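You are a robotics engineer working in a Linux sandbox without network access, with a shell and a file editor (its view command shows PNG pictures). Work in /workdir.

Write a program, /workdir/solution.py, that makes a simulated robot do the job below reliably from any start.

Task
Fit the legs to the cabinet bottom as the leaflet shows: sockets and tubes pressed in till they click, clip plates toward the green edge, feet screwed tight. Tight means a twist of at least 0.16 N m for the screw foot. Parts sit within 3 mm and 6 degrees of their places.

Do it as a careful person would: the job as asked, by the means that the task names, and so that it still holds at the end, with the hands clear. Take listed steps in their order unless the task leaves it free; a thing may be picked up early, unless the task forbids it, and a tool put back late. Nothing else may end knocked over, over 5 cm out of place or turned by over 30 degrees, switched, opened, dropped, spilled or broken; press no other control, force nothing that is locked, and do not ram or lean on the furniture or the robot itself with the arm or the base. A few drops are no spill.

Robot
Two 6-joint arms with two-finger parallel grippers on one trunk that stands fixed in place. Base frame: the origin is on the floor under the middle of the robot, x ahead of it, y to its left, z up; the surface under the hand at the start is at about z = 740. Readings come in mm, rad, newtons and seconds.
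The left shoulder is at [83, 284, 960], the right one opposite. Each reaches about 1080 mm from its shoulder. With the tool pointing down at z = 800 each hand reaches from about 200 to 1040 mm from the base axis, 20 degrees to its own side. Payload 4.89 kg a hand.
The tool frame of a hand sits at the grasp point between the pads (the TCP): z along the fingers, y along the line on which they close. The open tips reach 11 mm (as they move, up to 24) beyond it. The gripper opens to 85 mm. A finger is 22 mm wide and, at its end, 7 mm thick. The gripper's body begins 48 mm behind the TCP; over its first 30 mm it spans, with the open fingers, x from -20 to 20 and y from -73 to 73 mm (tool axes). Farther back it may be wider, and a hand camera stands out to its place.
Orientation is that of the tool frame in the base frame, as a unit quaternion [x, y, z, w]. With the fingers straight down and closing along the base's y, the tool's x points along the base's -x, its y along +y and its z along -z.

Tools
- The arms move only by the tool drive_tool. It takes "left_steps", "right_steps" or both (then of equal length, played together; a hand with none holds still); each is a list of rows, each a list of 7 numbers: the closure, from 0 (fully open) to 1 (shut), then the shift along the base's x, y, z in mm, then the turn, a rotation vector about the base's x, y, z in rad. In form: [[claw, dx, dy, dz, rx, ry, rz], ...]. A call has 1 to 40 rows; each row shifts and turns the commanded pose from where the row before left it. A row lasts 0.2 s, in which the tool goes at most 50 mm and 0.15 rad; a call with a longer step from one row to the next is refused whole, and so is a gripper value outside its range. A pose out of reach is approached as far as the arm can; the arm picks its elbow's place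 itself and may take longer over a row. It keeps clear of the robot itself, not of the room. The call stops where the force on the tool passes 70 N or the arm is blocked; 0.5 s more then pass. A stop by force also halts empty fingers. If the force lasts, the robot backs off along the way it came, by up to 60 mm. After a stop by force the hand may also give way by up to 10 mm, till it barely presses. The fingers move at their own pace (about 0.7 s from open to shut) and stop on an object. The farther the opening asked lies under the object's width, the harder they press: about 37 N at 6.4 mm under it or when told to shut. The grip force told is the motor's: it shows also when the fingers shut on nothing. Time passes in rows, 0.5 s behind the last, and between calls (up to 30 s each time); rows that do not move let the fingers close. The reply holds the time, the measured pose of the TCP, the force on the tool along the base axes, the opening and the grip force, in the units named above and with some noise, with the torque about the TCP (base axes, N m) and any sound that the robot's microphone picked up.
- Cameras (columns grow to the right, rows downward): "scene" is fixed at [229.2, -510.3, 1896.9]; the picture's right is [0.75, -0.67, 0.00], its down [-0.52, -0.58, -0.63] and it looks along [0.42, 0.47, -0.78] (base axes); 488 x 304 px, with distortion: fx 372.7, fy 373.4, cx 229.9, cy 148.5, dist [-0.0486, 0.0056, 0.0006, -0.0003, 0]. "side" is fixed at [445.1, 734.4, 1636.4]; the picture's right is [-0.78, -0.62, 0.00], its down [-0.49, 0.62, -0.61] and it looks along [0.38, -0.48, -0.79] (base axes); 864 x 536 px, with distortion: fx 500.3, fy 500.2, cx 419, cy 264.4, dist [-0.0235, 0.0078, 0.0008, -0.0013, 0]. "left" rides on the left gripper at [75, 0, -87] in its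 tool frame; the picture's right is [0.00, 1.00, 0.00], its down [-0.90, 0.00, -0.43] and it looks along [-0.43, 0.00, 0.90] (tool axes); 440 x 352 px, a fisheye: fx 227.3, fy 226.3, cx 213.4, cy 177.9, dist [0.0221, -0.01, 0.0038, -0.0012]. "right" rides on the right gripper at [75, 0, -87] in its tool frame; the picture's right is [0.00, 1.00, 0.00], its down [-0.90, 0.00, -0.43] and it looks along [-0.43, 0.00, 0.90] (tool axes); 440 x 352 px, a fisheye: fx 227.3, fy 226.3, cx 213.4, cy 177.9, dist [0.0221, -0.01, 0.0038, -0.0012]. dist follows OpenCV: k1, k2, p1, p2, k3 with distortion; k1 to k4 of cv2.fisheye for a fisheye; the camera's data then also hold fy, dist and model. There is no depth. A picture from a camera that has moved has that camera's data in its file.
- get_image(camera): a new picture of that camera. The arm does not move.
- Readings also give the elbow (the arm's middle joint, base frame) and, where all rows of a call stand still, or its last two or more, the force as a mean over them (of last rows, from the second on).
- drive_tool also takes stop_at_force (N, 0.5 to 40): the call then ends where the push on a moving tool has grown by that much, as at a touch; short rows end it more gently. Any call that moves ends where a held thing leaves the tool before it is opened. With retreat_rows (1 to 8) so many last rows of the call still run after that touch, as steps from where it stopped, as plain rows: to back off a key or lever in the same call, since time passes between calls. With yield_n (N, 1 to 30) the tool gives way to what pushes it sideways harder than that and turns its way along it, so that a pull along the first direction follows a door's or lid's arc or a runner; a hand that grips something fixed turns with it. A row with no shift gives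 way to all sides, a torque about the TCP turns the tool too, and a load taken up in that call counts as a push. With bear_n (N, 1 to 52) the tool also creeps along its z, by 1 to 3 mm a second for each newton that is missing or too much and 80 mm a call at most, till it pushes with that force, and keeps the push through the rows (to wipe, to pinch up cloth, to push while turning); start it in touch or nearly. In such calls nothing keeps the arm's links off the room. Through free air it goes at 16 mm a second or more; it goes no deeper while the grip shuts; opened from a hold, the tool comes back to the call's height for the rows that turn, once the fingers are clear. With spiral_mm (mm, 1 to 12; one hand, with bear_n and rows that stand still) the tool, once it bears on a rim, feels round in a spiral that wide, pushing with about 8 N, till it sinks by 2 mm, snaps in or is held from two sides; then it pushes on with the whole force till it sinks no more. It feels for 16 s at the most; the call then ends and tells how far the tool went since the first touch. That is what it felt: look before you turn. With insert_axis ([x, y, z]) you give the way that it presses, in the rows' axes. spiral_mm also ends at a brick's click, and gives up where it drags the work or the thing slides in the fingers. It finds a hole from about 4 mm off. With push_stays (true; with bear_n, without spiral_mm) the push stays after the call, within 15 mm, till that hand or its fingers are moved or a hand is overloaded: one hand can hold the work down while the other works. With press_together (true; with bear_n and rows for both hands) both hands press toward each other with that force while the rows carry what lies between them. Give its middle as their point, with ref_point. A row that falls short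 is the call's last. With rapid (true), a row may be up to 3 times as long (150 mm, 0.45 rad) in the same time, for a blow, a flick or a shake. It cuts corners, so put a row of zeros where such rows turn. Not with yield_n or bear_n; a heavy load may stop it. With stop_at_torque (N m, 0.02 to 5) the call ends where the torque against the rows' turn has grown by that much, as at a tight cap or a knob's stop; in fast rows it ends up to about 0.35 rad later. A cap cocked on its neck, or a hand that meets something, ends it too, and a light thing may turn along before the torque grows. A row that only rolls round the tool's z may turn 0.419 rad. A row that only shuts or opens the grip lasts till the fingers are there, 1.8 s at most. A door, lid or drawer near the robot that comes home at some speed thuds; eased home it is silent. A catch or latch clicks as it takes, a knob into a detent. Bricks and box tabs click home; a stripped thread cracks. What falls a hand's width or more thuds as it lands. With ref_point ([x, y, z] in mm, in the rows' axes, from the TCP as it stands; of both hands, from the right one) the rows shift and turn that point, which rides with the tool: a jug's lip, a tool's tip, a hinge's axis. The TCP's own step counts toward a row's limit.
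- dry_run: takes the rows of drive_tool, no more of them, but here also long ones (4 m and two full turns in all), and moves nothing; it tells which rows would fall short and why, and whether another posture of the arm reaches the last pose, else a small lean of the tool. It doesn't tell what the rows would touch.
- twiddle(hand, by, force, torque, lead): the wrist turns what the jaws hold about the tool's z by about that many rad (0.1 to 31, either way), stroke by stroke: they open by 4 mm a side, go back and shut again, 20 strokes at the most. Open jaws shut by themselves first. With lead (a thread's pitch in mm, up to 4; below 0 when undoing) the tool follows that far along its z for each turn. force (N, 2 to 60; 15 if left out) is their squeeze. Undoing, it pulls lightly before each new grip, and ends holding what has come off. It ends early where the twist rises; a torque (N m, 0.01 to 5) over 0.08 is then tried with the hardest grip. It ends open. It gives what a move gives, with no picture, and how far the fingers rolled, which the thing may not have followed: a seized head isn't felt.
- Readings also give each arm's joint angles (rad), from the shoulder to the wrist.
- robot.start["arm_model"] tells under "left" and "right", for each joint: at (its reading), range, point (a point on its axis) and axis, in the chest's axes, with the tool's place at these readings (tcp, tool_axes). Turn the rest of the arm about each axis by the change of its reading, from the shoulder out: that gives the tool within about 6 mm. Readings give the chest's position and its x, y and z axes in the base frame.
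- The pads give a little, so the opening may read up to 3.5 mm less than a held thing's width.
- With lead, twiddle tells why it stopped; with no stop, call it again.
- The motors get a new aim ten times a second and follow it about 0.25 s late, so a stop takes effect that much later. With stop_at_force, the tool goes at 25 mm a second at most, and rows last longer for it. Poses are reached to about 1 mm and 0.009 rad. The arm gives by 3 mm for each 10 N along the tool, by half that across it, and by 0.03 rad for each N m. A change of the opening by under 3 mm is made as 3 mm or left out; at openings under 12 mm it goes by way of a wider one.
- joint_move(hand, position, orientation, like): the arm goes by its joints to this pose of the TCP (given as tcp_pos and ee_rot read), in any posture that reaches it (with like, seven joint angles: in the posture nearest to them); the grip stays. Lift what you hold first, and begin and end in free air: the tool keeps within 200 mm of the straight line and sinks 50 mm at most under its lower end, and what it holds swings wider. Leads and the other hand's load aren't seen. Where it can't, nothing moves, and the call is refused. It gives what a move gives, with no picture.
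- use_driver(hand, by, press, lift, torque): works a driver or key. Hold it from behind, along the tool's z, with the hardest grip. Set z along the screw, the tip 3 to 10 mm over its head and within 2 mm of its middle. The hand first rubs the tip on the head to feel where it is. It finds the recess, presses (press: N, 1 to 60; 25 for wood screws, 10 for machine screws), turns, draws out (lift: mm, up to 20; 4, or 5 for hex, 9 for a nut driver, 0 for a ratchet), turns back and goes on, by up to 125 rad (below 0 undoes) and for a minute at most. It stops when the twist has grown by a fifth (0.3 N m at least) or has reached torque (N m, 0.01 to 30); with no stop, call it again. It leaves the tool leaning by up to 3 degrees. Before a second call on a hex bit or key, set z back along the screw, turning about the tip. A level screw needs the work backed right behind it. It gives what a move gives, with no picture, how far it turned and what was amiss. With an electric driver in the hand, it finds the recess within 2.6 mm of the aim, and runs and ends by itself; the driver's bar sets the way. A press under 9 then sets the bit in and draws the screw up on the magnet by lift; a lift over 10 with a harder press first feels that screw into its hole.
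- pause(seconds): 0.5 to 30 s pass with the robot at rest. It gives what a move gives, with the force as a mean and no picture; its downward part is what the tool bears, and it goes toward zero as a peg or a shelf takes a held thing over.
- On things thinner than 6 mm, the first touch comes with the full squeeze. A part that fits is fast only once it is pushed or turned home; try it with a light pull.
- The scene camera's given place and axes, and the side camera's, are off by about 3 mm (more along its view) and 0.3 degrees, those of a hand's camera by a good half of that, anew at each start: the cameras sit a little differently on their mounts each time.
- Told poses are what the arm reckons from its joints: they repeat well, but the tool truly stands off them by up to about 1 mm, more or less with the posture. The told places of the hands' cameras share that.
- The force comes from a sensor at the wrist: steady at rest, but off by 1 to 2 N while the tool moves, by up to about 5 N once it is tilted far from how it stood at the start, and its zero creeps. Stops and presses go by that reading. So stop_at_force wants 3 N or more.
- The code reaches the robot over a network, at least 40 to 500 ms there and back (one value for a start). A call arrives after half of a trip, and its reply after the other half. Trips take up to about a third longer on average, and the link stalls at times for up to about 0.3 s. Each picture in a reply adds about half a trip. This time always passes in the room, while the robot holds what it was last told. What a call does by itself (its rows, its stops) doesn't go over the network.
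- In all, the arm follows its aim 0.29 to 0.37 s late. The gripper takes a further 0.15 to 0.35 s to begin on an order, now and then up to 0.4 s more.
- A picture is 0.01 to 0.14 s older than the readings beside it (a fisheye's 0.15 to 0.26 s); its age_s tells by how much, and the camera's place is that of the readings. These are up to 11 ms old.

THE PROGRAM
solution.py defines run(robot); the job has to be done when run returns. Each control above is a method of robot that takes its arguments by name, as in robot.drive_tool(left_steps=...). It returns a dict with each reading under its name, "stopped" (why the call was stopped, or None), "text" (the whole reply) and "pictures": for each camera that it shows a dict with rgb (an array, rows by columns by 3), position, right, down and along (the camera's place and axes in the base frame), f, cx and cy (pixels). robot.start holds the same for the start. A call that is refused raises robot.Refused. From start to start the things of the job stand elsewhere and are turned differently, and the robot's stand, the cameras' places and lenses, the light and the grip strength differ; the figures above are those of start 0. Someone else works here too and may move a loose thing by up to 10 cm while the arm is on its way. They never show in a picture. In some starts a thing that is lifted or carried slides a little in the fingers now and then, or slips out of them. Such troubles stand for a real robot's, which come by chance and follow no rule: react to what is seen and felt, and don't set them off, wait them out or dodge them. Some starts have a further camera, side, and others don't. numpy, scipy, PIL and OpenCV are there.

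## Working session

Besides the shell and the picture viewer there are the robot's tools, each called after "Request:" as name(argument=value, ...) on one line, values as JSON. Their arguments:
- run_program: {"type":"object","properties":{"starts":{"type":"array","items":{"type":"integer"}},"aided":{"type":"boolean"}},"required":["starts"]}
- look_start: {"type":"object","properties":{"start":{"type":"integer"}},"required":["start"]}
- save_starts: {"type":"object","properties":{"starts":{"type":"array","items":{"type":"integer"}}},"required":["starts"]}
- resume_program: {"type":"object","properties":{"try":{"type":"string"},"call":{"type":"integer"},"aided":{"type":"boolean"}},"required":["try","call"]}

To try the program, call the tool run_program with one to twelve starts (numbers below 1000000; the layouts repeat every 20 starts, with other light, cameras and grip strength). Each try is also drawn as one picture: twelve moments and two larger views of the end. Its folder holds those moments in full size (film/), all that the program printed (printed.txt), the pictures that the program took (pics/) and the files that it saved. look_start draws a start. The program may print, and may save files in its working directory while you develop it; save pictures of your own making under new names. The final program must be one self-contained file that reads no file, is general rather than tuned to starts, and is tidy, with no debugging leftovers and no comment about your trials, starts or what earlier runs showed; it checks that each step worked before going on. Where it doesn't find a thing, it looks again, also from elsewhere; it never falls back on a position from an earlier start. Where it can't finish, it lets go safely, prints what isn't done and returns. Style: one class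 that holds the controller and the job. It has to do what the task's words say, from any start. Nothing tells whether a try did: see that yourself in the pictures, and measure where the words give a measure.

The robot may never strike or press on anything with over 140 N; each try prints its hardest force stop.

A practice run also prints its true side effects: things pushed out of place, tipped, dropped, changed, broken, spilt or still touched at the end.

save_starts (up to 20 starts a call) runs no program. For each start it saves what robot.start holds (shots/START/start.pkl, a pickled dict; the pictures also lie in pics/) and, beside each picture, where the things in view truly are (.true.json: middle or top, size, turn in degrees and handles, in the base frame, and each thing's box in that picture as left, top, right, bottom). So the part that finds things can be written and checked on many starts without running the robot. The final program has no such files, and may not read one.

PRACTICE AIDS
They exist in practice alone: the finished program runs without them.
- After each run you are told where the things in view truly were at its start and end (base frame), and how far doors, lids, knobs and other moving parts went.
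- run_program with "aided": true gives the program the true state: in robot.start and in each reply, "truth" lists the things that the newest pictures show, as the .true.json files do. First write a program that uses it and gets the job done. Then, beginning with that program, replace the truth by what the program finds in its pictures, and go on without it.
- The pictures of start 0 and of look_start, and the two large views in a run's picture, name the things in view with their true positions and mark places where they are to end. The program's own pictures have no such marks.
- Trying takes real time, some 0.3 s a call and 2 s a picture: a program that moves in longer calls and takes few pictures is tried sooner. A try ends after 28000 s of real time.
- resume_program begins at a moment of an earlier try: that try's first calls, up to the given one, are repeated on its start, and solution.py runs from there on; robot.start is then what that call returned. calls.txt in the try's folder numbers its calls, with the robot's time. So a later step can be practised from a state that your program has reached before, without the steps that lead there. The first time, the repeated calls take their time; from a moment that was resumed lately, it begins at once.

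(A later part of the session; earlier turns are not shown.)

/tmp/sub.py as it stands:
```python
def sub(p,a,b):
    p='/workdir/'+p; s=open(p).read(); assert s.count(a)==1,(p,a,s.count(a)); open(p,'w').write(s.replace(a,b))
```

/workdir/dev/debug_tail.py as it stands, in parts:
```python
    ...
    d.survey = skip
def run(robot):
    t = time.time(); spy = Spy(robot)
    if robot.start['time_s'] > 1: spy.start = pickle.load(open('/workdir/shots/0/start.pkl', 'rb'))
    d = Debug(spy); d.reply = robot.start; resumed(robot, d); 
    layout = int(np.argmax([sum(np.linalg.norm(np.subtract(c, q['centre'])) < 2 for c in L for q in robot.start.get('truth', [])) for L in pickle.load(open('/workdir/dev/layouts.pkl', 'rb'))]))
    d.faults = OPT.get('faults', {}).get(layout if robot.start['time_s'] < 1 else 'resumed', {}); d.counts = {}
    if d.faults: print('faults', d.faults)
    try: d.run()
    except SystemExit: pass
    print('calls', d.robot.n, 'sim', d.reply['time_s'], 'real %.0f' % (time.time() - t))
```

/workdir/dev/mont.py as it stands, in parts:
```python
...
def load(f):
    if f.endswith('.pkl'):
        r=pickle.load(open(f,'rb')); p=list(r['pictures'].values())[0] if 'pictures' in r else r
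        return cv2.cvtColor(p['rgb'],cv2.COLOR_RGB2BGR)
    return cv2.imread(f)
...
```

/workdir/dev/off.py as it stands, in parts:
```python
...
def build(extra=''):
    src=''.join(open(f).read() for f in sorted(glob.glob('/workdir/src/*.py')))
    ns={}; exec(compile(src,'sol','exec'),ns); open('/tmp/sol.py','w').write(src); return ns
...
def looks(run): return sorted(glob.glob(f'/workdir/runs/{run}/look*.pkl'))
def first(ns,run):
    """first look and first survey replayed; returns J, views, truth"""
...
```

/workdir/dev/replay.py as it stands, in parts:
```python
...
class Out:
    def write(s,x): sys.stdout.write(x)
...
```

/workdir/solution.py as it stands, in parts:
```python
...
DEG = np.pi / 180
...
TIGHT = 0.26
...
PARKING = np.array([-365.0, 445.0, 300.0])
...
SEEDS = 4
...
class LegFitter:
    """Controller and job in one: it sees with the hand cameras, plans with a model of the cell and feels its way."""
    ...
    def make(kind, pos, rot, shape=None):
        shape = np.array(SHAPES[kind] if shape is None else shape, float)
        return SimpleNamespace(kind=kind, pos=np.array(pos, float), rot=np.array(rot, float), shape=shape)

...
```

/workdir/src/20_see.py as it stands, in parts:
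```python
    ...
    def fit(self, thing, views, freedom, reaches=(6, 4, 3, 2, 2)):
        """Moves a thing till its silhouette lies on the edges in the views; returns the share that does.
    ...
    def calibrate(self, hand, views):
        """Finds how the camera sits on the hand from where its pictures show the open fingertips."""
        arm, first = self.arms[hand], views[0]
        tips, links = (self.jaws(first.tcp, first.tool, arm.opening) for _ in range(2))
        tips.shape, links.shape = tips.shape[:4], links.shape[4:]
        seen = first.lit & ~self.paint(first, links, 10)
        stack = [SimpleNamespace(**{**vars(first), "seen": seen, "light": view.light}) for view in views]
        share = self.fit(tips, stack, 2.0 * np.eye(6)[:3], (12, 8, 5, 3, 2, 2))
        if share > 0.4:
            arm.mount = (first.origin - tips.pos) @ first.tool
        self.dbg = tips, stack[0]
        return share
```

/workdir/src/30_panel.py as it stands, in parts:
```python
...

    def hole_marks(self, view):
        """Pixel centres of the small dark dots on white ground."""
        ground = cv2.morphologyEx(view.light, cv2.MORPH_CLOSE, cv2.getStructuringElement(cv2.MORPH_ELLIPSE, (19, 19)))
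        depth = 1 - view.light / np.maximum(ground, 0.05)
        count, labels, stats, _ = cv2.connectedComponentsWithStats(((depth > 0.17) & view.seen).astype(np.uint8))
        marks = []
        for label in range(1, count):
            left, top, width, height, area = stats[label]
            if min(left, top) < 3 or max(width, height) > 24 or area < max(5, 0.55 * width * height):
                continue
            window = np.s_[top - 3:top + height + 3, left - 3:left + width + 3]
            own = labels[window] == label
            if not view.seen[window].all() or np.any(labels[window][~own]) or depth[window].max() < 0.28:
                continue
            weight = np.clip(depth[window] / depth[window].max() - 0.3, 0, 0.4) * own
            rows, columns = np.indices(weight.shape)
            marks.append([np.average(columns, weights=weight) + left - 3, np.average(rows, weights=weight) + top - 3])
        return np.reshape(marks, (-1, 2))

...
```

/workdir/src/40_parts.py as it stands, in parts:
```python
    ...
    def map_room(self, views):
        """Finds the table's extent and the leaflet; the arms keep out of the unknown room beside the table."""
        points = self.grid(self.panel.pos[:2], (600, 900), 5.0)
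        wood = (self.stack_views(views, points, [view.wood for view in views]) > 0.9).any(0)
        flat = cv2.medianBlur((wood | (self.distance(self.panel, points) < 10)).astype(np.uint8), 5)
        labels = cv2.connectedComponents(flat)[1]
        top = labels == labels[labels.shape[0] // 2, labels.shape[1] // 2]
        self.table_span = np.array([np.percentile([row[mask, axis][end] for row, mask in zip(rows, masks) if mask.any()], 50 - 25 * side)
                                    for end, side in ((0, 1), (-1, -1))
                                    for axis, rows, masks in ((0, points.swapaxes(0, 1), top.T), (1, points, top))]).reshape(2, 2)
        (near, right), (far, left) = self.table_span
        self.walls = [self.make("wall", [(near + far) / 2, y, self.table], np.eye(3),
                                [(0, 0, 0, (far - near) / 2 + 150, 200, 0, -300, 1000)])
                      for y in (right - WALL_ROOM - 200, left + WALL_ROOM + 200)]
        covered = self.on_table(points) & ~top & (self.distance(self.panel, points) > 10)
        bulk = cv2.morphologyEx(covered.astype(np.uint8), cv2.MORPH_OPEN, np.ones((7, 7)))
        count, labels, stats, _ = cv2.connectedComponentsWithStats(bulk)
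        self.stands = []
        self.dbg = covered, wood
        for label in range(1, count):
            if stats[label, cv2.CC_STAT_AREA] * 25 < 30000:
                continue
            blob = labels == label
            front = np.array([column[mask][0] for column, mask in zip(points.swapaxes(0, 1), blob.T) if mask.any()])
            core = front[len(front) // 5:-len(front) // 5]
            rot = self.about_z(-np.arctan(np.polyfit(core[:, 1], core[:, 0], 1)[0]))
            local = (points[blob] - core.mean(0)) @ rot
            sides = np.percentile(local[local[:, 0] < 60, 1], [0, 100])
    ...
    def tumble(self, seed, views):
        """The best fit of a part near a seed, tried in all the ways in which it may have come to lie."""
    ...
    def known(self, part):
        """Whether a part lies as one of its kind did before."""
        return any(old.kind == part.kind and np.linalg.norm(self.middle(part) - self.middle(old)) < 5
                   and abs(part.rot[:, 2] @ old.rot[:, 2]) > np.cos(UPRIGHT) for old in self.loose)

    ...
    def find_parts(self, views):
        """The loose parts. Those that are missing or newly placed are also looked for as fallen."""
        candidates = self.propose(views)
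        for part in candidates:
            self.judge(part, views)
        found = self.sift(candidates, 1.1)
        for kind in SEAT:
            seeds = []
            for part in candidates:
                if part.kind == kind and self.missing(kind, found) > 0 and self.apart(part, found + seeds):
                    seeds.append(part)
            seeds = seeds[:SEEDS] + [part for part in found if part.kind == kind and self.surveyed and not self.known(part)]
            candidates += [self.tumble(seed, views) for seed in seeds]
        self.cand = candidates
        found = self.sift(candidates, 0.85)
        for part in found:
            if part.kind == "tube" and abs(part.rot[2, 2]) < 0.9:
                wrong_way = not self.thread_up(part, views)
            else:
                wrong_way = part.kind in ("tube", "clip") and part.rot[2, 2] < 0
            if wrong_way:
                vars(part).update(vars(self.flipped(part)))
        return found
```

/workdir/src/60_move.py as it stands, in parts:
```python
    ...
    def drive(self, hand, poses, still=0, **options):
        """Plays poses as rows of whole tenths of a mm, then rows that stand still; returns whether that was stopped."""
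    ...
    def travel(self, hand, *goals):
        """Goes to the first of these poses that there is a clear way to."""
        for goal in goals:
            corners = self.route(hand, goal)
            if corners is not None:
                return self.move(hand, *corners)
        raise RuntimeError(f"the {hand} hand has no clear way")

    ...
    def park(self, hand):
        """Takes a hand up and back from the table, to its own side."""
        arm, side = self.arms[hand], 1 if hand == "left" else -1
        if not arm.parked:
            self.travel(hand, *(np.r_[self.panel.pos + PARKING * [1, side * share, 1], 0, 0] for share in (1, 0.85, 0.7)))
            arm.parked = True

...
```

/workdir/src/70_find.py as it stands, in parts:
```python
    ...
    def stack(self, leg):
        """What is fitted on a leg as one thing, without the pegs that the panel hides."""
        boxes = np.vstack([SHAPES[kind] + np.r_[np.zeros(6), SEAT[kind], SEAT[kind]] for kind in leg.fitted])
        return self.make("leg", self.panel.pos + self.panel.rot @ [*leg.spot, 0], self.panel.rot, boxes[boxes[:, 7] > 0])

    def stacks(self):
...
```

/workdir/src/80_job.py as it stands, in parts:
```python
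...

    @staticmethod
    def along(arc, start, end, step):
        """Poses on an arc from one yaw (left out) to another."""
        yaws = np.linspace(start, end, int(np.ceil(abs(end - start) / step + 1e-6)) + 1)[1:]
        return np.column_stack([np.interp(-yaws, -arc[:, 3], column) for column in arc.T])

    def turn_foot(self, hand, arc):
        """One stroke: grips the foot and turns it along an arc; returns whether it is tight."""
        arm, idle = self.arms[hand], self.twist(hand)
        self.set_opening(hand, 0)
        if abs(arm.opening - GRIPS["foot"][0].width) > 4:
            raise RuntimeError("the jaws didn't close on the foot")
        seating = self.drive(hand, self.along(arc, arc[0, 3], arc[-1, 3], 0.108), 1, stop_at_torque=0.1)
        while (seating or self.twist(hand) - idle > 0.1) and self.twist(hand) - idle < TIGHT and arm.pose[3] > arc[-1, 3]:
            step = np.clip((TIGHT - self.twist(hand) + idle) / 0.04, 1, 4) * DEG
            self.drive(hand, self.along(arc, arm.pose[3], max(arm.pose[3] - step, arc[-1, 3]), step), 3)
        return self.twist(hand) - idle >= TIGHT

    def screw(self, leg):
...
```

```bash
cd /workdir && cat > dev/strip.py <<'E'
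import re, glob
s = ''.join(open(f).read() for f in sorted(glob.glob('/workdir/src/*.py')))
s = re.sub(r'    def note\(self, \*facts\):\n        pass\n\n    def true\(self, part\):\n        pass\n\n', '', s)
s = re.sub(r'(?m)^ +self\.(note\(|dbg = |cand = |least = ).*\n', '', s)
s = re.sub(r'\n\n\n(    # ---)', r'\n\n\1', s)
s = re.sub(r'([^\n])\n(    # ---)', r'\1\n\n\2', s)
open('/workdir/solution.py', 'w').write(s.rstrip('\n') + '\n\n\ndef run(robot):\n    LegFitter(robot).run()\n')
E
cat > mk.sh <<'E'
#!/bin/sh
cd /workdir
if [ "$1" = clean ]; then python3 dev/strip.py; else cat src/*.py dev/debug_tail.py > solution.py; fi
python3 -c "import ast;ast.parse(open('solution.py').read())"; wc -l solution.py
E
./mk.sh clean; awk 'length>120 {print FILENAME": "FNR": "length}' solution.py; python3 -m pyflakes solution.py 2>&1 | head; cat > /tmp/lint.py <<'E'
import ast,re,collections
src=open('/workdir/solution.py').read(); t=ast.parse(src)
names=collections.Counter(n.id for n in ast.walk(t) if isinstance(n,ast.Name) and isinstance(n.ctx,ast.Load))
attrs=collections.Counter(n.attr for n in ast.walk(t) if isinstance(n,ast.Attribute) and isinstance(n.ctx,ast.Load))
for n in t.body:
    if isinstance(n,ast.Assign):
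        for x in n.targets:
            if names[x.id]==0: print('unused const',x.id)
    if isinstance(n,ast.ClassDef):
        for f in n.body:
            if isinstance(f,ast.FunctionDef):
                if attrs[f.name]==0 and not f.name.startswith('__'): print('unused method',f.name)
                st={m.id for m in ast.walk(f) if isinstance(m,ast.Name) and isinstance(m.ctx,ast.Store)}|{a.arg for a in f.args.args}
                ld={m.id for m in ast.walk(f) if isinstance(m,ast.Name) and isinstance(m.ctx,ast.Load)}
                for v in st-ld-{'_'}: print('unused var',f.name,v)
for n in ast.walk(t):
    if isinstance(n,ast.Attribute) and isinstance(n.ctx,ast.Store) and attrs[n.attr]==0: print('unused attr',n.attr)
E
python3 /tmp/lint.py; grep -n "note\b\|dbg\|self.true" solution.py
```

```text
1602 solution.py
solution.py: 536: 137
solution.py: 538: 130
solution.py: 689: 124
solution.py: 1060: 122
solution.py: 1147: 121
solution.py: 1513: 122
python3.13: No module named pyflakes
unused var hole_marks self
```

```bash
cd /workdir && cat > /tmp/p2.py <<'E'
exec(open('/tmp/sub.py').read())
sub('src/40_parts.py', """        self.table_span = np.array([np.percentile([row[mask, axis][end] for row, mask in zip(rows, masks) if mask.any()], 50 - 25 * side)
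                                    for end, side in ((0, 1), (-1, -1))
                                    for axis, rows, masks in ((0, points.swapaxes(0, 1), top.T), (1, points, top))]).reshape(2, 2)
""", """        self.table_span = np.zeros((2, 2))
        for axis, rows, masks in ((0, points.swapaxes(0, 1), top.T), (1, points, top)):
            ends = np.array([row[mask, axis][[0, -1]] for row, mask in zip(rows, masks) if mask.any()])
            self.table_span[:, axis] = np.percentile(ends[:, 0], 25), np.percentile(ends[:, 1], 75)
""")
sub('src/40_parts.py', """            seeds = seeds[:SEEDS] + [part for part in found if part.kind == kind and self.surveyed and not self.known(part)]
            candidates += [self.tumble(seed, views) for seed in seeds]
""", """            moved = [part for part in found if part.kind == kind and self.surveyed and not self.known(part)]
            candidates += [self.tumble(seed, views) for seed in seeds[:SEEDS] + moved]
""")
sub('src/60_move.py', """            self.travel(hand, *(np.r_[self.panel.pos + PARKING * [1, side * share, 1], 0, 0] for share in (1, 0.85, 0.7)))
""", """            places = (self.panel.pos + PARKING * [1, side * share, 1] for share in (1, 0.85, 0.7))
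            self.travel(hand, *(np.r_[place, 0, 0] for place in places))
""")
sub('src/70_find.py', """        return self.make("leg", self.panel.pos + self.panel.rot @ [*leg.spot, 0], self.panel.rot, boxes[boxes[:, 7] > 0])
""", """        foot = self.panel.pos + self.panel.rot @ [*leg.spot, 0]
        return self.make("leg", foot, self.panel.rot, boxes[boxes[:, 7] > 0])
""")
sub('src/80_job.py', """        while (seating or self.twist(hand) - idle > 0.1) and self.twist(hand) - idle < TIGHT and arm.pose[3] > arc[-1, 3]:
            step = np.clip((TIGHT - self.twist(hand) + idle) / 0.04, 1, 4) * DEG
            self.drive(hand, self.along(arc, arm.pose[3], max(arm.pose[3] - step, arc[-1, 3]), step), 3)
        return self.twist(hand) - idle >= TIGHT
""", """        twist = self.twist(hand) - idle
        while (seating or twist > 0.1) and twist < TIGHT and arm.pose[3] > arc[-1, 3]:
            step = np.clip((TIGHT - twist) / 0.04, 1, 4) * DEG
            self.drive(hand, self.along(arc, arm.pose[3], max(arm.pose[3] - step, arc[-1, 3]), step), 3)
            twist = self.twist(hand) - idle
        return twist >= TIGHT
""")
sub('src/20_see.py', """        share = self.fit(tips, stack, 2.0 * np.eye(6)[:3], (12, 8, 5, 3, 2, 2))
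        if share > 0.4:
            arm.mount = (first.origin - tips.pos) @ first.tool
        self.dbg = tips, stack[0]
        return share
""", """        if self.fit(tips, stack, 2.0 * np.eye(6)[:3], (12, 8, 5, 3, 2, 2)) > 0.4:
            arm.mount = (first.origin - tips.pos) @ first.tool
""")
sub('src/40_parts.py', """        self.dbg = covered, wood
""", "")
sub('src/30_panel.py', """    def hole_marks(self, view):
""", """    @staticmethod
    def hole_marks(view):
""")
E
python3 /tmp/p2.py && ./mk.sh clean && awk 'length>120 {print FILENAME": "FNR": "length}' solution.py; python3 /tmp/lint.py
cat > dev/opt.txt <<'E'
{'faults': {
10: {('drop','foot',1): .5, ('drop','foot',4): .7},
11: {('drop','tube',1): .15, ('drop','tube',5): .4},
12: {('drop','clip',1): .2, ('drop','socket',3): .3},
13: {('drop','tube',2): .1, ('drop','foot',3): .2},
14: {('drop','tube',3): .25, ('drop','socket',1): .2},
15: {('drop','tube',4): .1, ('drop','clip',2): .1},
16: {('drop','tube',1): .3, ('drop','foot',2): .1},
17: {('drop','tube',2): .5, ('drop','socket',4): .7},
3: {('drop','foot',1): .5, ('drop','foot',4): .7},
5: {('drop','tube',3): 1, ('drop','clip',1): 1, ('drop','foot',1): 1},
}}
E
./mk.sh
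```

```text
1606 solution.py
1717 solution.py
```

Request:
run_program(starts=[63,65,70,71,72,73,74,75,76,77], aided=true)

```text
start 63: the program ran to its end; ended at 1938 s after 677 calls; force stops 0; side effects: none; picture: runs/026_start63/film.png
truly, at the start (base frame, mm): kickboard clip middle [841.0, 470.0, 749.0], turned -88.0 degrees; kickboard clip middle [978.0, -60.0, 749.0], turned -50.0 degrees; peg socket middle [768.0, 503.0, 760.0], turned -94.0 degrees; leg tube middle [930.0, 513.0, 802.0], turned -107.0 degrees; screw foot middle [663.0, 499.0, 760.0], turned -108.0 degrees; peg socket middle [754.0, -155.0, 760.0], turned -100.0 degrees; leg tube middle [1027.0, -138.0, 802.0], turned -97.0 degrees; screw foot middle [667.0, -121.0, 760.0], turned -89.0 degrees; peg socket middle [770.0, 590.0, 760.0], turned -94.0 degrees; leg tube middle [839.0, 647.0, 802.0], turned -119.0 degrees; screw foot middle [690.0, 599.0, 760.0], turned -85.0 degrees; peg socket middle [823.0, -275.0, 760.0], turned -93.0 degrees; leg tube middle [937.0, -189.0, 802.0], turned -75.0 degrees; screw foot middle [633.0, -252.0, 760.0], turned -90.0 degrees; cabinet bottom panel middle [794.0, 175.0, 749.0], turned -90.0 degrees
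truly, at the end (base frame, mm): kickboard clip middle [707.0, 366.0, 797.0], turned -91.0 degrees; kickboard clip middle [709.0, -14.0, 797.0], turned -90.0 degrees; peg socket middle [878.0, 366.0, 768.0], turned -90.0 degrees; leg tube middle [878.0, 366.0, 826.0], turned -107.0 degrees; screw foot middle [714.0, 366.0, 888.0], turned 89.0 degrees; peg socket middle [879.0, -14.0, 768.0], turned -90.0 degrees; leg tube middle [715.0, -14.0, 826.0], turned -87.0 degrees; screw foot middle [879.0, -14.0, 888.0], turned -71.0 degrees; peg socket middle [714.0, 366.0, 768.0], turned -90.0 degrees; leg tube middle [714.0, 366.0, 826.0], turned -119.0 degrees; screw foot middle [878.0, 366.0, 888.0], turned -75.0 degrees; peg socket middle [715.0, -14.0, 768.0], turned 0.0 degrees; leg tube middle [879.0, -14.0, 826.0], turned -24.0 degrees; screw foot middle [715.0, -14.0, 888.0], turned -21.0 degrees
faults {('drop', 'foot', 1): 0.5, ('drop', 'foot', 4): 0.7}
Setback: the foot slipped out of the left hand
  at call 256
Setback: no foot is seen on the rear left leg
  at call 261
Setback: the foot slipped out of the right hand
  at call 487
Setback: no foot is seen on the rear right leg
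  at call 492
All legs are fitted.
calls 677 sim 1937.8 real 2399

start 65: the program ran to its end; ended at 2190 s after 815 calls; force stops 0; side effects: none; picture: runs/026_start65/film.png
truly, at the start (base frame, mm): kickboard clip middle [869.0, 590.0, 749.0], turned -118.0 degrees; kickboard clip middle [826.0, -198.0, 749.0], turned -87.0 degrees; peg socket middle [777.0, 508.0, 760.0], turned -91.0 degrees; leg tube middle [937.0, 495.0, 802.0], turned -113.0 degrees; screw foot middle [630.0, 506.0, 760.0], turned -105.0 degrees; peg socket middle [777.0, -131.0, 760.0], turned -93.0 degrees; leg tube middle [974.0, -122.0, 802.0], turned -96.0 degrees; screw foot middle [621.0, -166.0, 760.0], turned -95.0 degrees; peg socket middle [778.0, 623.0, 760.0], turned -95.0 degrees; leg tube middle [1009.0, 598.0, 802.0], turned -115.0 degrees; screw foot middle [666.0, 603.0, 760.0], turned -90.0 degrees; peg socket middle [823.0, -289.0, 760.0], turned -108.0 degrees; leg tube middle [924.0, -192.0, 802.0], turned -74.0 degrees; screw foot middle [643.0, -251.0, 760.0], turned -118.0 degrees; cabinet bottom panel middle [794.0, 175.0, 749.0], turned -90.0 degrees
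truly, at the end (base frame, mm): kickboard clip middle [708.0, -9.0, 797.0], turned 57.0 degrees; kickboard clip middle [705.0, 367.0, 797.0], turned -90.0 degrees; peg socket middle [876.0, 368.0, 768.0], turned -90.0 degrees; leg tube middle [876.0, 368.0, 826.0], turned -113.0 degrees; screw foot middle [876.0, 368.0, 888.0], turned -91.0 degrees; peg socket middle [877.0, -12.0, 768.0], turned -90.0 degrees; leg tube middle [713.0, -13.0, 826.0], turned -76.0 degrees; screw foot middle [877.0, -12.0, 888.0], turned -60.0 degrees; peg socket middle [712.0, 367.0, 768.0], turned -90.0 degrees; leg tube middle [712.0, 367.0, 826.0], turned -114.0 degrees; screw foot middle [712.0, 367.0, 888.0], turned -79.0 degrees; peg socket middle [713.0, -13.0, 768.0], turned 0.0 degrees; leg tube middle [877.0, -12.0, 826.0], turned -4.0 degrees; screw foot middle [713.0, -13.0, 888.0], turned -50.0 degrees
faults {('drop', 'tube', 3): 1, ('drop', 'clip', 1): 1, ('drop', 'foot', 1): 1}
Setback: the tube slipped out of the right hand
  at call 171
Setback: the clip slipped out of the left hand
  at call 218
Setback: no clip is seen on the front left leg
  at call 223
Setback: the foot slipped out of the left hand
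  at call 322
Setback: no hand can take the clip on its tube
  at call 585
Setback: no clip is seen on the front right leg
  at call 614
Setback: no hand can take the clip on its tube
  at call 643
Setback: no hand can take the clip on its tube
  at call 672
Setback: no clip is seen on the front right leg
  at call 701
Setback: no hand can take the clip on its tube
  at call 730
Setback: no hand can take the clip on its tube
  at call 759
Setback: no clip is seen on the front right leg
  at call 788
Not done: front right clip
calls 815 sim 2190.3 real 2489

start 70: the program ran to its end; ended at 2536 s after 835 calls; force stops 0; side effects: none; picture: runs/026_start70/film.png
truly, at the start (base frame, mm): kickboard clip middle [877.0, 561.0, 749.0], turned -91.0 degrees; kickboard clip middle [932.0, -195.0, 749.0], turned -83.0 degrees; peg socket middle [772.0, 514.0, 760.0], turned -85.0 degrees; leg tube middle [958.0, 464.0, 802.0], turned -104.0 degrees; screw foot middle [695.0, 499.0, 760.0], turned -87.0 degrees; peg socket middle [767.0, -151.0, 760.0], turned -95.0 degrees; leg tube middle [849.0, -111.0, 802.0], turned -84.0 degrees; screw foot middle [680.0, -162.0, 760.0], turned -79.0 degrees; peg socket middle [770.0, 590.0, 760.0], turned -94.0 degrees; leg tube middle [882.0, 638.0, 802.0], turned -70.0 degrees; screw foot middle [674.0, 622.0, 760.0], turned -56.0 degrees; peg socket middle [729.0, -280.0, 760.0], turned -105.0 degrees; leg tube middle [899.0, -266.0, 802.0], turned -81.0 degrees; screw foot middle [618.0, -264.0, 760.0], turned -94.0 degrees; cabinet bottom panel middle [794.0, 175.0, 749.0], turned -90.0 degrees
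truly, at the end (base frame, mm): kickboard clip middle [708.0, 363.0, 797.0], turned -89.0 degrees; kickboard clip middle [707.0, -17.0, 797.0], turned -89.0 degrees; peg socket middle [879.0, 363.0, 768.0], turned -90.0 degrees; leg tube middle [879.0, 363.0, 826.0], turned -104.0 degrees; screw foot middle [879.0, 363.0, 888.0], turned -78.0 degrees; peg socket middle [877.0, -17.0, 768.0], turned -90.0 degrees; leg tube middle [877.0, -17.0, 826.0], turned -74.0 degrees; screw foot middle [877.0, -17.0, 888.0], turned 59.0 degrees; peg socket middle [715.0, 363.0, 768.0], turned -90.0 degrees; leg tube middle [715.0, 363.0, 826.0], turned -70.0 degrees; screw foot middle [715.0, 363.0, 888.0], turned -44.0 degrees; peg socket middle [713.0, -17.0, 768.0], turned 0.0 degrees; leg tube middle [713.0, -17.0, 826.0], turned -1.0 degrees; screw foot middle [713.0, -17.0, 888.0], turned -14.0 degrees
faults {('drop', 'foot', 1): 0.5, ('drop', 'foot', 4): 0.7}
Setback: the jaws didn't close on the socket
  at call 88
Setback: the foot slipped out of the left hand
  at call 322
Setback: no foot is seen on the rear left leg
  at call 327
Setback: the foot slipped out of the right hand
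  at call 557
Setback: no foot is seen on the rear right leg
  at call 562
All legs are fitted.
calls 835 sim 2535.6 real 2862

start 71: the program ran to its end; ended at 2012 s after 767 calls; force stops 0; side effects: lg tube3 on the floor; picture: runs/026_start71/film.png
truly, at the start (base frame, mm): kickboard clip middle [853.0, 518.0, 749.0], turned -132.0 degrees; kickboard clip middle [906.0, -190.0, 749.0], turned -54.0 degrees; peg socket middle [727.0, 496.0, 760.0], turned -85.0 degrees; leg tube middle [929.0, 510.0, 802.0], turned -79.0 degrees; screw foot middle [632.0, 484.0, 760.0], turned -86.0 degrees; peg socket middle [788.0, -121.0, 760.0], turned -94.0 degrees; leg tube middle [920.0, -112.0, 802.0], turned -76.0 degrees; screw foot middle [674.0, -152.0, 760.0], turned -57.0 degrees; peg socket middle [792.0, 640.0, 760.0], turned -73.0 degrees; leg tube middle [901.0, 620.0, 802.0], turned -74.0 degrees; screw foot middle [680.0, 615.0, 760.0], turned -64.0 degrees; peg socket middle [773.0, -239.0, 760.0], turned -86.0 degrees; leg tube middle [997.0, -255.0, 802.0], turned -68.0 degrees; screw foot middle [684.0, -252.0, 760.0], turned -96.0 degrees; cabinet bottom panel middle [794.0, 175.0, 749.0], turned -90.0 degrees
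truly, at the end (base frame, mm): kickboard clip middle [709.0, 367.0, 797.0], turned -90.0 degrees; kickboard clip middle [906.0, -190.0, 749.0], turned -54.0 degrees; peg socket middle [880.0, 364.0, 768.0], turned -91.0 degrees; leg tube middle [716.0, 368.0, 826.0], turned -96.0 degrees; screw foot middle [880.0, 364.0, 888.0], turned -76.0 degrees; peg socket middle [871.0, -16.0, 768.0], turned -91.0 degrees; leg tube middle [871.0, -16.0, 826.0], turned -67.0 degrees; screw foot middle [871.0, -16.0, 888.0], turned -36.0 degrees; peg socket middle [716.0, 368.0, 768.0], turned -91.0 degrees; leg tube middle [880.0, 364.0, 826.0], turned -75.0 degrees; screw foot middle [716.0, 368.0, 888.0], turned -56.0 degrees; peg socket middle [707.0, -12.0, 768.0], turned -1.0 degrees; leg tube middle [1636.0, -342.0, 17.0], turned -55.0 degrees; screw foot middle [684.0, -252.0, 760.0], turned -96.0 degrees
faults {('drop', 'tube', 1): 0.15, ('drop', 'tube', 5): 0.4}
Setback: the tube slipped out of the left hand
  at call 139
Setback: no tube is seen on the rear left leg
  at call 144
Setback: the tube slipped out of the right hand
  at call 319
Setback: no tube is seen on the front right leg
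  at call 324
Setback: no hand can take a tube
  at call 350
Setback: no tube is in sight
  at call 376
Setback: no tube is in sight
  at call 404
Setback: no tube is in sight
  at call 430
Setback: no hand can take a tube
  at call 456
Setback: no tube is in sight
  at call 482
Setback: no tube is in sight
  at call 510
Not done: front right tube, front right clip, front right foot
calls 767 sim 2012.0 real 2039

start 72: the program ran to its end; ended at 1876 s after 680 calls; force stops 0; side effects: none; picture: runs/026_start72/film.png
truly, at the start (base frame, mm): kickboard clip middle [915.0, 575.0, 749.0], turned -114.0 degrees; kickboard clip middle [892.0, -145.0, 749.0], turned -33.0 degrees; peg socket middle [756.0, 487.0, 760.0], turned -81.0 degrees; leg tube middle [890.0, 461.0, 802.0], turned -93.0 degrees; screw foot middle [670.0, 475.0, 760.0], turned -79.0 degrees; peg socket middle [769.0, -160.0, 760.0], turned -93.0 degrees; leg tube middle [1039.0, -24.0, 802.0], turned -73.0 degrees; screw foot middle [692.0, -156.0, 760.0], turned -82.0 degrees; peg socket middle [772.0, 578.0, 760.0], turned -98.0 degrees; leg tube middle [996.0, 521.0, 802.0], turned -97.0 degrees; screw foot middle [655.0, 572.0, 760.0], turned -95.0 degrees; peg socket middle [781.0, -275.0, 760.0], turned -94.0 degrees; leg tube middle [879.0, -270.0, 802.0], turned -125.0 degrees; screw foot middle [676.0, -252.0, 760.0], turned -73.0 degrees; cabinet bottom panel middle [794.0, 175.0, 749.0], turned -90.0 degrees
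truly, at the end (base frame, mm): kickboard clip middle [711.0, -24.0, 797.0], turned 89.0 degrees; kickboard clip middle [705.0, 356.0, 797.0], turned -87.0 degrees; peg socket middle [876.0, 358.0, 768.0], turned -89.0 degrees; leg tube middle [876.0, 358.0, 826.0], turned -93.0 degrees; screw foot middle [876.0, 358.0, 888.0], turned -70.0 degrees; peg socket middle [881.0, -22.0, 768.0], turned -89.0 degrees; leg tube middle [717.0, -24.0, 826.0], turned -73.0 degrees; screw foot middle [881.0, -22.0, 888.0], turned -67.0 degrees; peg socket middle [712.0, 356.0, 768.0], turned -89.0 degrees; leg tube middle [712.0, 356.0, 826.0], turned -96.0 degrees; screw foot middle [712.0, 356.0, 888.0], turned -83.0 degrees; peg socket middle [717.0, -24.0, 768.0], turned 1.0 degrees; leg tube middle [881.0, -22.0, 826.0], turned -44.0 degrees; screw foot middle [717.0, -24.0, 888.0], turned -11.0 degrees
faults {('drop', 'clip', 1): 0.2, ('drop', 'socket', 3): 0.3}
Setback: the socket slipped out of the right hand
  at call 90
Setback: no socket is seen on the rear right leg
  at call 95
Setback: the clip slipped out of the left hand
  at call 261
Setback: no clip is seen on the front left leg
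  at call 266
Setback: no hand can take a clip
  at call 328
All legs are fitted.
calls 680 sim 1875.6 real 2199

start 73: the program ran to its end; ended at 2922 s after 939 calls; force stops 0; side effects: none; picture: runs/026_start73/film.png
truly, at the start (base frame, mm): kickboard clip middle [832.0, 567.0, 749.0], turned -133.0 degrees; kickboard clip middle [847.0, -137.0, 749.0], turned -70.0 degrees; peg socket middle [743.0, 502.0, 760.0], turned -73.0 degrees; leg tube middle [985.0, 516.0, 802.0], turned -79.0 degrees; screw foot middle [633.0, 495.0, 760.0], turned -76.0 degrees; peg socket middle [743.0, -160.0, 760.0], turned -97.0 degrees; leg tube middle [946.0, -167.0, 802.0], turned -110.0 degrees; screw foot middle [639.0, -154.0, 760.0], turned -106.0 degrees; peg socket middle [750.0, 613.0, 760.0], turned -78.0 degrees; leg tube middle [924.0, 507.0, 802.0], turned -111.0 degrees; screw foot middle [663.0, 607.0, 760.0], turned -57.0 degrees; peg socket middle [748.0, -287.0, 760.0], turned -43.0 degrees; leg tube middle [857.0, -286.0, 802.0], turned -99.0 degrees; screw foot middle [651.0, -247.0, 760.0], turned -117.0 degrees; cabinet bottom panel middle [794.0, 175.0, 749.0], turned -90.0 degrees
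truly, at the end (base frame, mm): kickboard clip middle [712.0, 360.0, 797.0], turned -87.0 degrees; kickboard clip middle [707.0, -20.0, 797.0], turned -91.0 degrees; peg socket middle [883.0, 357.0, 768.0], turned -91.0 degrees; leg tube middle [719.0, 360.0, 826.0], turned -116.0 degrees; screw foot middle [883.0, 357.0, 888.0], turned -67.0 degrees; peg socket middle [877.0, -23.0, 768.0], turned -91.0 degrees; leg tube middle [877.0, -23.0, 826.0], turned -91.0 degrees; screw foot middle [713.0, -20.0, 888.0], turned 98.0 degrees; peg socket middle [719.0, 360.0, 768.0], turned -91.0 degrees; leg tube middle [883.0, 357.0, 826.0], turned -111.0 degrees; screw foot middle [719.0, 360.0, 888.0], turned -47.0 degrees; peg socket middle [713.0, -20.0, 768.0], turned -1.0 degrees; leg tube middle [713.0, -20.0, 826.0], turned -30.0 degrees; screw foot middle [651.0, -247.0, 760.0], turned -117.0 degrees
faults {('drop', 'tube', 2): 0.1, ('drop', 'foot', 3): 0.2}
Setback: the tube slipped out of the left hand
  at call 157
Setback: no tube is seen on the front left leg
  at call 162
Setback: the foot slipped out of the right hand
  at call 496
Setback: no foot is seen on the rear right leg
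  at call 501
Setback: the right hand has no clear way
  at call 536
Setback: the right hand has no clear way
  at call 538
Setback: the right hand has no clear way
  at call 575
Setback: the right hand has no clear way
  at call 577
Setback: the right hand has no clear way
  at call 614
Setback: the right hand has no clear way
  at call 616
Setback: the right hand has no clear way
  at call 652
Setback: the right hand has no clear way
  at call 654
Setback: the right hand has no clear way
  at call 690
Setback: the right hand has no clear way
  at call 692
Setback: the right hand has no clear way
  at call 728
Setback: the right hand has no clear way
  at call 730
Setback: the right hand has no clear way
  at call 767
Setback: the right hand has no clear way
  at call 769
Setback: the right hand has no clear way
  at call 805
Not done: rear right foot
calls 939 sim 2921.9 real 2928

start 74: the program ran to its end; ended at 2419 s after 944 calls; force stops 0; side effects: none; picture: runs/026_start74/film.png
truly, at the start (base frame, mm): kickboard clip middle [849.0, 543.0, 749.0], turned -115.0 degrees; kickboard clip middle [925.0, -135.0, 749.0], turned -62.0 degrees; peg socket middle [768.0, 498.0, 760.0], turned -101.0 degrees; leg tube middle [845.0, 466.0, 802.0], turned -78.0 degrees; screw foot middle [633.0, 498.0, 760.0], turned -89.0 degrees; peg socket middle [755.0, -151.0, 760.0], turned -78.0 degrees; leg tube middle [997.0, -73.0, 802.0], turned -82.0 degrees; screw foot middle [671.0, -151.0, 760.0], turned -108.0 degrees; peg socket middle [837.0, 633.0, 760.0], turned -120.0 degrees; leg tube middle [922.0, 527.0, 802.0], turned -106.0 degrees; screw foot middle [676.0, 576.0, 760.0], turned -107.0 degrees; peg socket middle [789.0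, -289.0, 760.0], turned -43.0 degrees; leg tube middle [940.0, -258.0, 802.0], turned -111.0 degrees; screw foot middle [626.0, -259.0, 760.0], turned -73.0 degrees; cabinet bottom panel middle [794.0, 175.0, 749.0], turned -90.0 degrees
truly, at the end (base frame, mm): kickboard clip middle [704.0, 363.0, 797.0], turned -72.0 degrees; kickboard clip middle [925.0, -135.0, 749.0], turned -62.0 degrees; peg socket middle [874.0, 364.0, 768.0], turned -90.0 degrees; leg tube middle [874.0, 364.0, 826.0], turned -78.0 degrees; screw foot middle [874.0, 364.0, 888.0], turned -80.0 degrees; peg socket middle [874.0, -16.0, 768.0], turned -90.0 degrees; leg tube middle [945.0, 16.0, 757.0], turned 0.0 degrees; screw foot middle [874.0, -16.0, 888.0], turned -87.0 degrees; peg socket middle [710.0, 364.0, 768.0], turned -90.0 degrees; leg tube middle [710.0, 364.0, 826.0], turned -106.0 degrees; screw foot middle [710.0, 364.0, 888.0], turned -98.0 degrees; peg socket middle [710.0, -16.0, 768.0], turned 0.0 degrees; leg tube middle [874.0, -16.0, 826.0], turned -31.0 degrees; screw foot middle [626.0, -259.0, 760.0], turned -73.0 degrees
faults {('drop', 'tube', 3): 0.25, ('drop', 'socket', 1): 0.2}
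Setback: the socket slipped out of the left hand
  at call 43
Setback: no socket is seen on the rear left leg
  at call 48
Setback: the tube slipped out of the right hand
  at call 220
Setback: no tube is seen on the rear right leg
  at call 225
Setback: no hand can take a tube
  at call 271
Setback: no hand can take a tube
  at call 297
Setback: no hand can take a tube
  at call 323
Setback: no hand can take a tube
  at call 351
Setback: no hand can take a tube
  at call 379
Setback: no hand can take a tube
  at call 405
Setback: no hand can take a tube
  at call 431
Setback: no hand can take a tube
  at call 459
Setback: no hand can take the clip on its tube
  at call 715
Setback: no hand can take the clip on its tube
  at call 744
Setback: no hand can take the clip on its tube
  at call 773
Setback: no hand can take the clip on its tube
  at call 802
Setback: no hand can take the clip on its tube
  at call 831
Setback: no hand can take the clip on its tube
  at call 860
Setback: no hand can take the clip on its tube
  at call 889
Setback: no hand can take the clip on its tube
  at call 918
Not done: front right tube, front left clip, front right clip, front right foot
calls 944 sim 2418.7 real 2368

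start 75: the program ran to its end; ended at 1769 s after 682 calls; force stops 0; side effects: none; picture: runs/026_start75/film.png
truly, at the start (base frame, mm): kickboard clip middle [863.0, 544.0, 749.0], turned -112.0 degrees; kickboard clip middle [901.0, -187.0, 749.0], turned -47.0 degrees; peg socket middle [768.0, 508.0, 760.0], turned -83.0 degrees; leg tube middle [868.0, 471.0, 802.0], turned -70.0 degrees; screw foot middle [679.0, 487.0, 760.0], turned -59.0 degrees; peg socket middle [776.0, -136.0, 760.0], turned -93.0 degrees; leg tube middle [898.0, -117.0, 802.0], turned -116.0 degrees; screw foot middle [682.0, -141.0, 760.0], turned -114.0 degrees; peg socket middle [829.0, 619.0, 760.0], turned -84.0 degrees; leg tube middle [926.0, 491.0, 802.0], turned -92.0 degrees; screw foot middle [684.0, 633.0, 760.0], turned -73.0 degrees; peg socket middle [843.0, -275.0, 760.0], turned -63.0 degrees; leg tube middle [1002.0, -183.0, 802.0], turned -56.0 degrees; screw foot middle [648.0, -239.0, 760.0], turned -106.0 degrees
truly, at the end (base frame, mm): kickboard clip middle [707.0, 363.0, 797.0], turned -93.0 degrees; kickboard clip middle [901.0, -187.0, 749.0], turned -47.0 degrees; peg socket middle [877.0, 363.0, 768.0], turned -90.0 degrees; leg tube middle [877.0, 363.0, 826.0], turned -70.0 degrees; screw foot middle [877.0, 363.0, 888.0], turned -48.0 degrees; peg socket middle [876.0, -17.0, 768.0], turned -90.0 degrees; leg tube middle [876.0, -17.0, 826.0], turned -107.0 degrees; screw foot middle [876.0, -17.0, 888.0], turned -114.0 degrees; peg socket middle [713.0, 364.0, 768.0], turned -90.0 degrees; leg tube middle [713.0, 364.0, 826.0], turned -93.0 degrees; screw foot middle [713.0, 364.0, 888.0], turned -65.0 degrees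; peg socket middle [712.0, -16.0, 768.0], turned 0.0 degrees; leg tube middle [1032.0, -119.0, 757.0], turned -51.0 degrees; screw foot middle [648.0, -239.0, 760.0], turned -106.0 degrees
faults {('drop', 'tube', 4): 0.1, ('drop', 'clip', 2): 0.1}
Setback: the tube slipped out of the right hand
  at call 194
Setback: no tube is seen on the front right leg
  at call 199
Setback: no hand can take a tube
  at call 225
Setback: no hand can take a tube
  at call 251
Setback: no hand can take a tube
  at call 279
Setback: no hand can take a tube
  at call 307
Setback: no hand can take a tube
  at call 333
Setback: no hand can take a tube
  at call 359
Setback: no hand can take a tube
  at call 387
Setback: a foot isn't where it was
  at call 554
Not done: front right tube, front right clip, front right foot
calls 682 sim 1769.0 real 1810

start 76: the program ran to its end; ended at 2385 s after 797 calls; force stops 0; side effects: none; picture: runs/026_start76/film.png
truly, at the start (base frame, mm): kickboard clip middle [861.0, 527.0, 749.0], turned -107.0 degrees; kickboard clip middle [907.0, -179.0, 749.0], turned -64.0 degrees; peg socket middle [767.0, 490.0, 760.0], turned -65.0 degrees; leg tube middle [1047.0, 465.0, 802.0], turned -56.0 degrees; screw foot middle [646.0, 514.0, 760.0], turned -95.0 degrees; peg socket middle [775.0, -145.0, 760.0], turned -99.0 degrees; leg tube middle [911.0, -115.0, 802.0], turned -97.0 degrees; screw foot middle [687.0, -134.0, 760.0], turned -105.0 degrees; peg socket middle [760.0, 630.0, 760.0], turned -83.0 degrees; leg tube middle [840.0, 652.0, 802.0], turned -109.0 degrees; screw foot middle [631.0, 603.0, 760.0], turned -116.0 degrees; peg socket middle [765.0, -235.0, 760.0], turned -65.0 degrees; leg tube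 middle [932.0, -259.0, 802.0], turned -70.0 degrees; screw foot middle [672.0, -286.0, 760.0], turned -72.0 degrees; cabinet bottom panel middle [794.0, 175.0, 749.0], turned -90.0 degrees
truly, at the end (base frame, mm): kickboard clip middle [704.0, 363.0, 797.0], turned -92.0 degrees; kickboard clip middle [704.0, -18.0, 797.0], turned -92.0 degrees; peg socket middle [875.0, 362.0, 768.0], turned -90.0 degrees; leg tube middle [711.0, 362.0, 826.0], turned -56.0 degrees; screw foot middle [875.0, 362.0, 888.0], turned -63.0 degrees; peg socket middle [874.0, -18.0, 768.0], turned -90.0 degrees; leg tube middle [874.0, -18.0, 826.0], turned -87.0 degrees; screw foot middle [874.0, -18.0, 888.0], turned -85.0 degrees; peg socket middle [711.0, 362.0, 768.0], turned -90.0 degrees; leg tube middle [875.0, 362.0, 826.0], turned -156.0 degrees; screw foot middle [711.0, 362.0, 888.0], turned -71.0 degrees; peg socket middle [710.0, -18.0, 768.0], turned 0.0 degrees; leg tube middle [710.0, -18.0, 826.0], turned 20.0 degrees; screw foot middle [710.0, -18.0, 888.0], turned 15.0 degrees
faults {('drop', 'tube', 1): 0.3, ('drop', 'foot', 2): 0.1}
Setback: the jaws didn't close on the socket
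  at call 113
Setback: the tube slipped out of the left hand
  at call 171
Setback: no tube is seen on the rear left leg
  at call 176
Setback: the foot slipped out of the left hand
  at call 489
Setback: no foot is seen on the front left leg
  at call 494
All legs are fitted.
calls 797 sim 2384.4 real 2778

start 77: the program ran to its end; ended at 1997 s after 758 calls; force stops 1, the hardest at 70 N; side effects: lg tube2 on the floor; picture: runs/026_start77/film.png
truly, at the start (base frame, mm): kickboard clip middle [838.0, 472.0, 749.0], turned -145.0 degrees; kickboard clip middle [887.0, -141.0, 749.0], turned -68.0 degrees; peg socket middle [752.0, 489.0, 760.0], turned -94.0 degrees; leg tube middle [978.0, 508.0, 802.0], turned -116.0 degrees; screw foot middle [631.0, 480.0, 760.0], turned -78.0 degrees; peg socket middle [801.0, -121.0, 760.0], turned -92.0 degrees; leg tube middle [1007.0, -103.0, 802.0], turned -106.0 degrees; screw foot middle [689.0, -149.0, 760.0], turned -122.0 degrees; peg socket middle [781.0, 628.0, 760.0], turned -106.0 degrees; leg tube middle [932.0, 630.0, 802.0], turned -84.0 degrees; screw foot middle [687.0, 573.0, 760.0], turned -117.0 degrees; peg socket middle [790.0, -278.0, 760.0], turned -68.0 degrees; leg tube middle [896.0, -266.0, 802.0], turned -82.0 degrees; screw foot middle [681.0, -252.0, 760.0], turned -89.0 degrees
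truly, at the end (base frame, mm): kickboard clip middle [707.0, 364.0, 797.0], turned -89.0 degrees; kickboard clip middle [887.0, -141.0, 749.0], turned -68.0 degrees; peg socket middle [877.0, 365.0, 768.0], turned -90.0 degrees; leg tube middle [877.0, 365.0, 826.0], turned -116.0 degrees; screw foot middle [877.0, 365.0, 888.0], turned -67.0 degrees; peg socket middle [878.0, -15.0, 768.0], turned -90.0 degrees; leg tube middle [713.0, 365.0, 826.0], turned -56.0 degrees; screw foot middle [878.0, -15.0, 888.0], turned -92.0 degrees; peg socket middle [713.0, 365.0, 768.0], turned -90.0 degrees; leg tube middle [862.0, 975.0, 17.0], turned -147.0 degrees; screw foot middle [713.0, 365.0, 888.0], turned -113.0 degrees; peg socket middle [714.0, -15.0, 768.0], turned -180.0 degrees; leg tube middle [878.0, -15.0, 826.0], turned 5.0 degrees; screw foot middle [681.0, -252.0, 760.0], turned -89.0 degrees
faults {('drop', 'tube', 2): 0.5, ('drop', 'socket', 4): 0.7}
Setback: the socket slipped out of the right hand
  at call 115
Setback: no socket is seen on the front right leg
  at call 120
Setback: the tube slipped out of the left hand
  at call 235
Setback: no tube is seen on the front left leg
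  at call 240
Setback: no tube is in sight
  at call 306
Setback: no tube is in sight
  at call 334
Setback: no tube is in sight
  at call 360
Setback: no tube is in sight
  at call 388
Setback: no tube is in sight
  at call 416
Setback: no tube is in sight
  at call 442
Setback: no tube is in sight
  at call 468
Setback: no tube is in sight
  at call 496
Not done: front right tube, front right clip, front right foot
calls 758 sim 1996.5 real 2053
```

```bash
cd /workdir && for s in 65 74; do echo == $s; grep "CHECK clip\|RIGHT\|SET clip\|PICK clip\|HOOK" runs/026_start$s/calls.log | cut -c1-150 | head -16; done; echo == 73; grep "PICK foot\|PUT\|SURVEY\|SETBACK" runs/026_start73/calls.log | awk '$1>480 && $1<580' | cut -c1-260
```

```text
== 65
211 PICK clip left w 44 [-29.  15.] share 0.77 moved [-0.   0.2  0.1] err [-0.2 -1.   0.8] yaw -0.4 tilt 0.0/0
223 CHECK clip share 0.24 NONE
254 PICK clip left w 44 [ 3. 25.] share 0.84 moved [0.4 0.2 0. ] err [-0.3 -0.5  0.8] yaw -0.2 tilt 0.0/0
264 HOOK [-0.13 -0.21 -2.67] [-0.57 -0.11 -0.  ]
266 SET clip front left rim False click False off [-0.1 -0.2  4. ]
272 CHECK clip share 0.39 [0.1 0.  0.8] yaw 0.4
277 PICK clip left w 40 [5. 0.] share 0.43 moved [1.4 0.6 0.1] err [1.1 0.6 0.9] yaw 179.2 tilt 1.9/180
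291 PICK clip right w 44 [-5. 15.] share 0.71 moved [ 2.2 -1.5  0.2] err [ 0.1 -1.   0.2] yaw 179.6 tilt 0.0/180
301 HOOK [ 0.37  0.17 -2.67] [-0.63 -0.02  0.  ]
303 SET clip front right rim False click False off [0.4 0.2 4. ]
309 CHECK clip share 0.32 [-0.   0.2 -0.8] yaw 0.4
570 CHECK clip share 0.35 [ 0.   0.1 -0.7] yaw -7.5
574 RIGHT [-7.54 40.  ] [ 0.2 40. ] 43.7 [ 0.4 -1.2 -0.1]
581 CHECK clip share 0.32 [ 0.   0.  -0.4] yaw -0.1
585 CHECK clip share 0.28 [ 0.1  0.  -0.4] yaw -31.6
614 CHECK clip share 0.24 NONE
== 74
493 PICK clip left w 44 [-25.  15.] share 0.81 moved [ 0.  -0.   0.1] err [ 1.5 -1.3  1.4] yaw -0.2 tilt 0.0/0
503 HOOK [ 0.33  0.03 -3.28] [-0.66  0.02 -0.  ]
505 SET clip front left rim False click False off [0.3 0.  4. ]
511 CHECK clip share 0.38 [ 0.1 -0.1  0.5] yaw 0.4
715 CHECK clip share 0.34 [0.1 0.4 0.3] yaw 18.1
744 CHECK clip share 0.33 [0.1 0.4 0.1] yaw 18.0
773 CHECK clip share 0.36 [0.1 0.4 0. ] yaw 18.0
802 CHECK clip share 0.35 [ 0.1  0.4 -0.2] yaw 18.0
831 CHECK clip share 0.34 [ 0.1  0.5 -0.3] yaw 18.0
860 CHECK clip share 0.34 [ 0.1  0.4 -0. ] yaw 18.1
889 CHECK clip share 0.34 [0.1 0.4 0.1] yaw 17.9
918 CHECK clip share 0.32 [ 0.1  0.4 -0.1] yaw 18.2
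== 73
489 PICK foot right w 56 [ 0. 10.] share 0.77 moved [ 0.  -0.7  0. ] err [ 0.3 -0.4  0.6] yaw -0.0 tilt 0.0/0
496 SETBACK the foot slipped out of the right hand
501 SETBACK no foot is seen on the rear right leg
527 SURVEY [796.6 169.  758.9] [ 569. -419. 1269.  781.] [('f', 652, -247, 0.9), ('f', 837, -299, 0.72, 'FALLEN')]
532 PICK foot right w 40 [ 66. -35.] share 0.45 moved [-0.4 -0.1 -1. ] err [0.4 0.6 1.5] yaw -0.0 tilt 74.0/75
536 SETBACK the right hand has no clear way
538 SETBACK the right hand has no clear way
565 SURVEY [796.8 169.  758.9] [ 569. -419. 1269.  781.] [('f', 652, -247, 0.86), ('f', 837, -298, 0.68, 'FALLEN')]
571 PICK foot right w 40 [-114.   35.] share 0.71 moved [-0.3 -1.  -2.4] err [-0.6 -0.1  1.4] yaw 0.0 tilt 74.8/76
575 SETBACK the right hand has no clear way
577 SETBACK the right hand has no clear way
```

```bash
cd /workdir && cat > /tmp/h1.py <<'E'
import sys; sys.path.insert(0,'/workdir/dev')
from off import *
for run in sys.argv[1:]:
    last=None
    for f in looks(run):
        T=pickle.load(open(f,'rb'))['truth']
        c=[(q['centre'][1]>175, round(q['yaw'])) for q in T if 'clip' in q['name'] and q['centre'][2]>790 and q['centre'][2]<800]
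        last=last or {}
        for k,y in c:
            if k not in last or abs(last[k]-y)>2: print(run,f[-8:-4],'left' if k else 'right',y); last[k]=y
E
python3 /tmp/h1.py 026_start65 026_start74 026_start73 026_start72 026_start75
```

```text
026_start65 0272 left -89
026_start65 0309 right 91
026_start65 0363 right 57
026_start65 0514 left -97
026_start65 0581 left -90
026_start74 0511 left -90
026_start74 0625 left -71
026_start73 0349 left -91
026_start73 0373 left -87
026_start73 0373 right -91
026_start72 0328 left -89
026_start72 0391 right 91
026_start72 0414 left -85
026_start72 0451 right 84
026_start72 0679 right 89
026_start75 0439 left -90
026_start75 0552 left -93
```

```bash
cd /workdir && cat > /tmp/h2.py <<'E'
import sys; sys.path.insert(0,'/workdir/dev')
from off import *
run,a,b=sys.argv[1],int(sys.argv[2]),int(sys.argv[3])
for f in looks(run):
    if a<=int(f[-8:-4])<=b:
        T=pickle.load(open(f,'rb'))['truth']
        print(f[-8:-4],[(q['name'].split()[-1][:4],np.round(q['centre']).astype(int).tolist(),round(q['yaw'])) for q in T if ('clip' in q['name'] and q['centre'][2]>790) or 'panel' in q['name']])
E
python3 /tmp/h2.py 026_start65 309 365; python3 /tmp/h2.py 026_start74 511 630; grep "PICK\|SET \|STROKE\|SETBACK" runs/026_start74/calls.log | awk '$1>511 && $1<630 {print $1,$2,$3,$4}' | tr '\n' ';'
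```

```text
0309 [('clip', [706, -13, 797], 91), ('clip', [705, 367, 797], -89), ('pane', [793, 178, 749], -90)]
0313 [('clip', [706, -13, 797], 91), ('clip', [705, 367, 797], -89), ('pane', [793, 178, 749], -90)]
0315 [('clip', [706, -13, 797], 91), ('clip', [705, 367, 797], -89), ('pane', [793, 178, 749], -90)]
0327 [('clip', [706, -13, 797], 91), ('clip', [705, 367, 797], -89), ('pane', [793, 178, 749], -90)]
0363 [('clip', [707, -9, 797], 57), ('clip', [706, 368, 797], -89)]
0365 [('clip', [707, -9, 797], 57), ('clip', [706, 368, 797], -89)]
0511 [('clip', [701, 364, 797], -90), ('pane', [790, 175, 749], -90)]
0514 [('clip', [701, 364, 797], -90), ('pane', [790, 175, 749], -90)]
0516 [('clip', [701, 364, 797], -90), ('pane', [790, 175, 749], -90)]
0522 [('clip', [701, 364, 797], -90), ('pane', [790, 175, 749], -90)]
0533 [('clip', [701, 364, 797], -90), ('pane', [789, 175, 749], -90)]
0568 [('clip', [702, 366, 797], -92)]
0570 [('clip', [702, 366, 797], -92), ('pane', [790, 175, 749], -90)]
0576 [('clip', [702, 366, 797], -92), ('pane', [790, 175, 749], -90)]
0587 [('clip', [701, 366, 797], -92), ('pane', [790, 175, 749], -90)]
0625 [('clip', [704, 364, 797], -71), ('pane', [791, 176, 749], -90)]
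0627 [('clip', [704, 364, 797], -71), ('pane', [791, 176, 749], -90)]
516 PICK foot left;527 SET foot rear;537 STROKE left 4.66;541 STROKE left 6.66;545 STROKE left 8.66;549 STROKE left 10.66;553 STROKE left 12.0;563 STROKE left 12.0;570 PICK foot left;581 SET foot front;591 STROKE left 4.25;595 STROKE left 6.25;599 STROKE left 8.25;603 STROKE left 10.25;607 STROKE left 12.0;619 STROKE left 12.0;627 PICK foot right;
```

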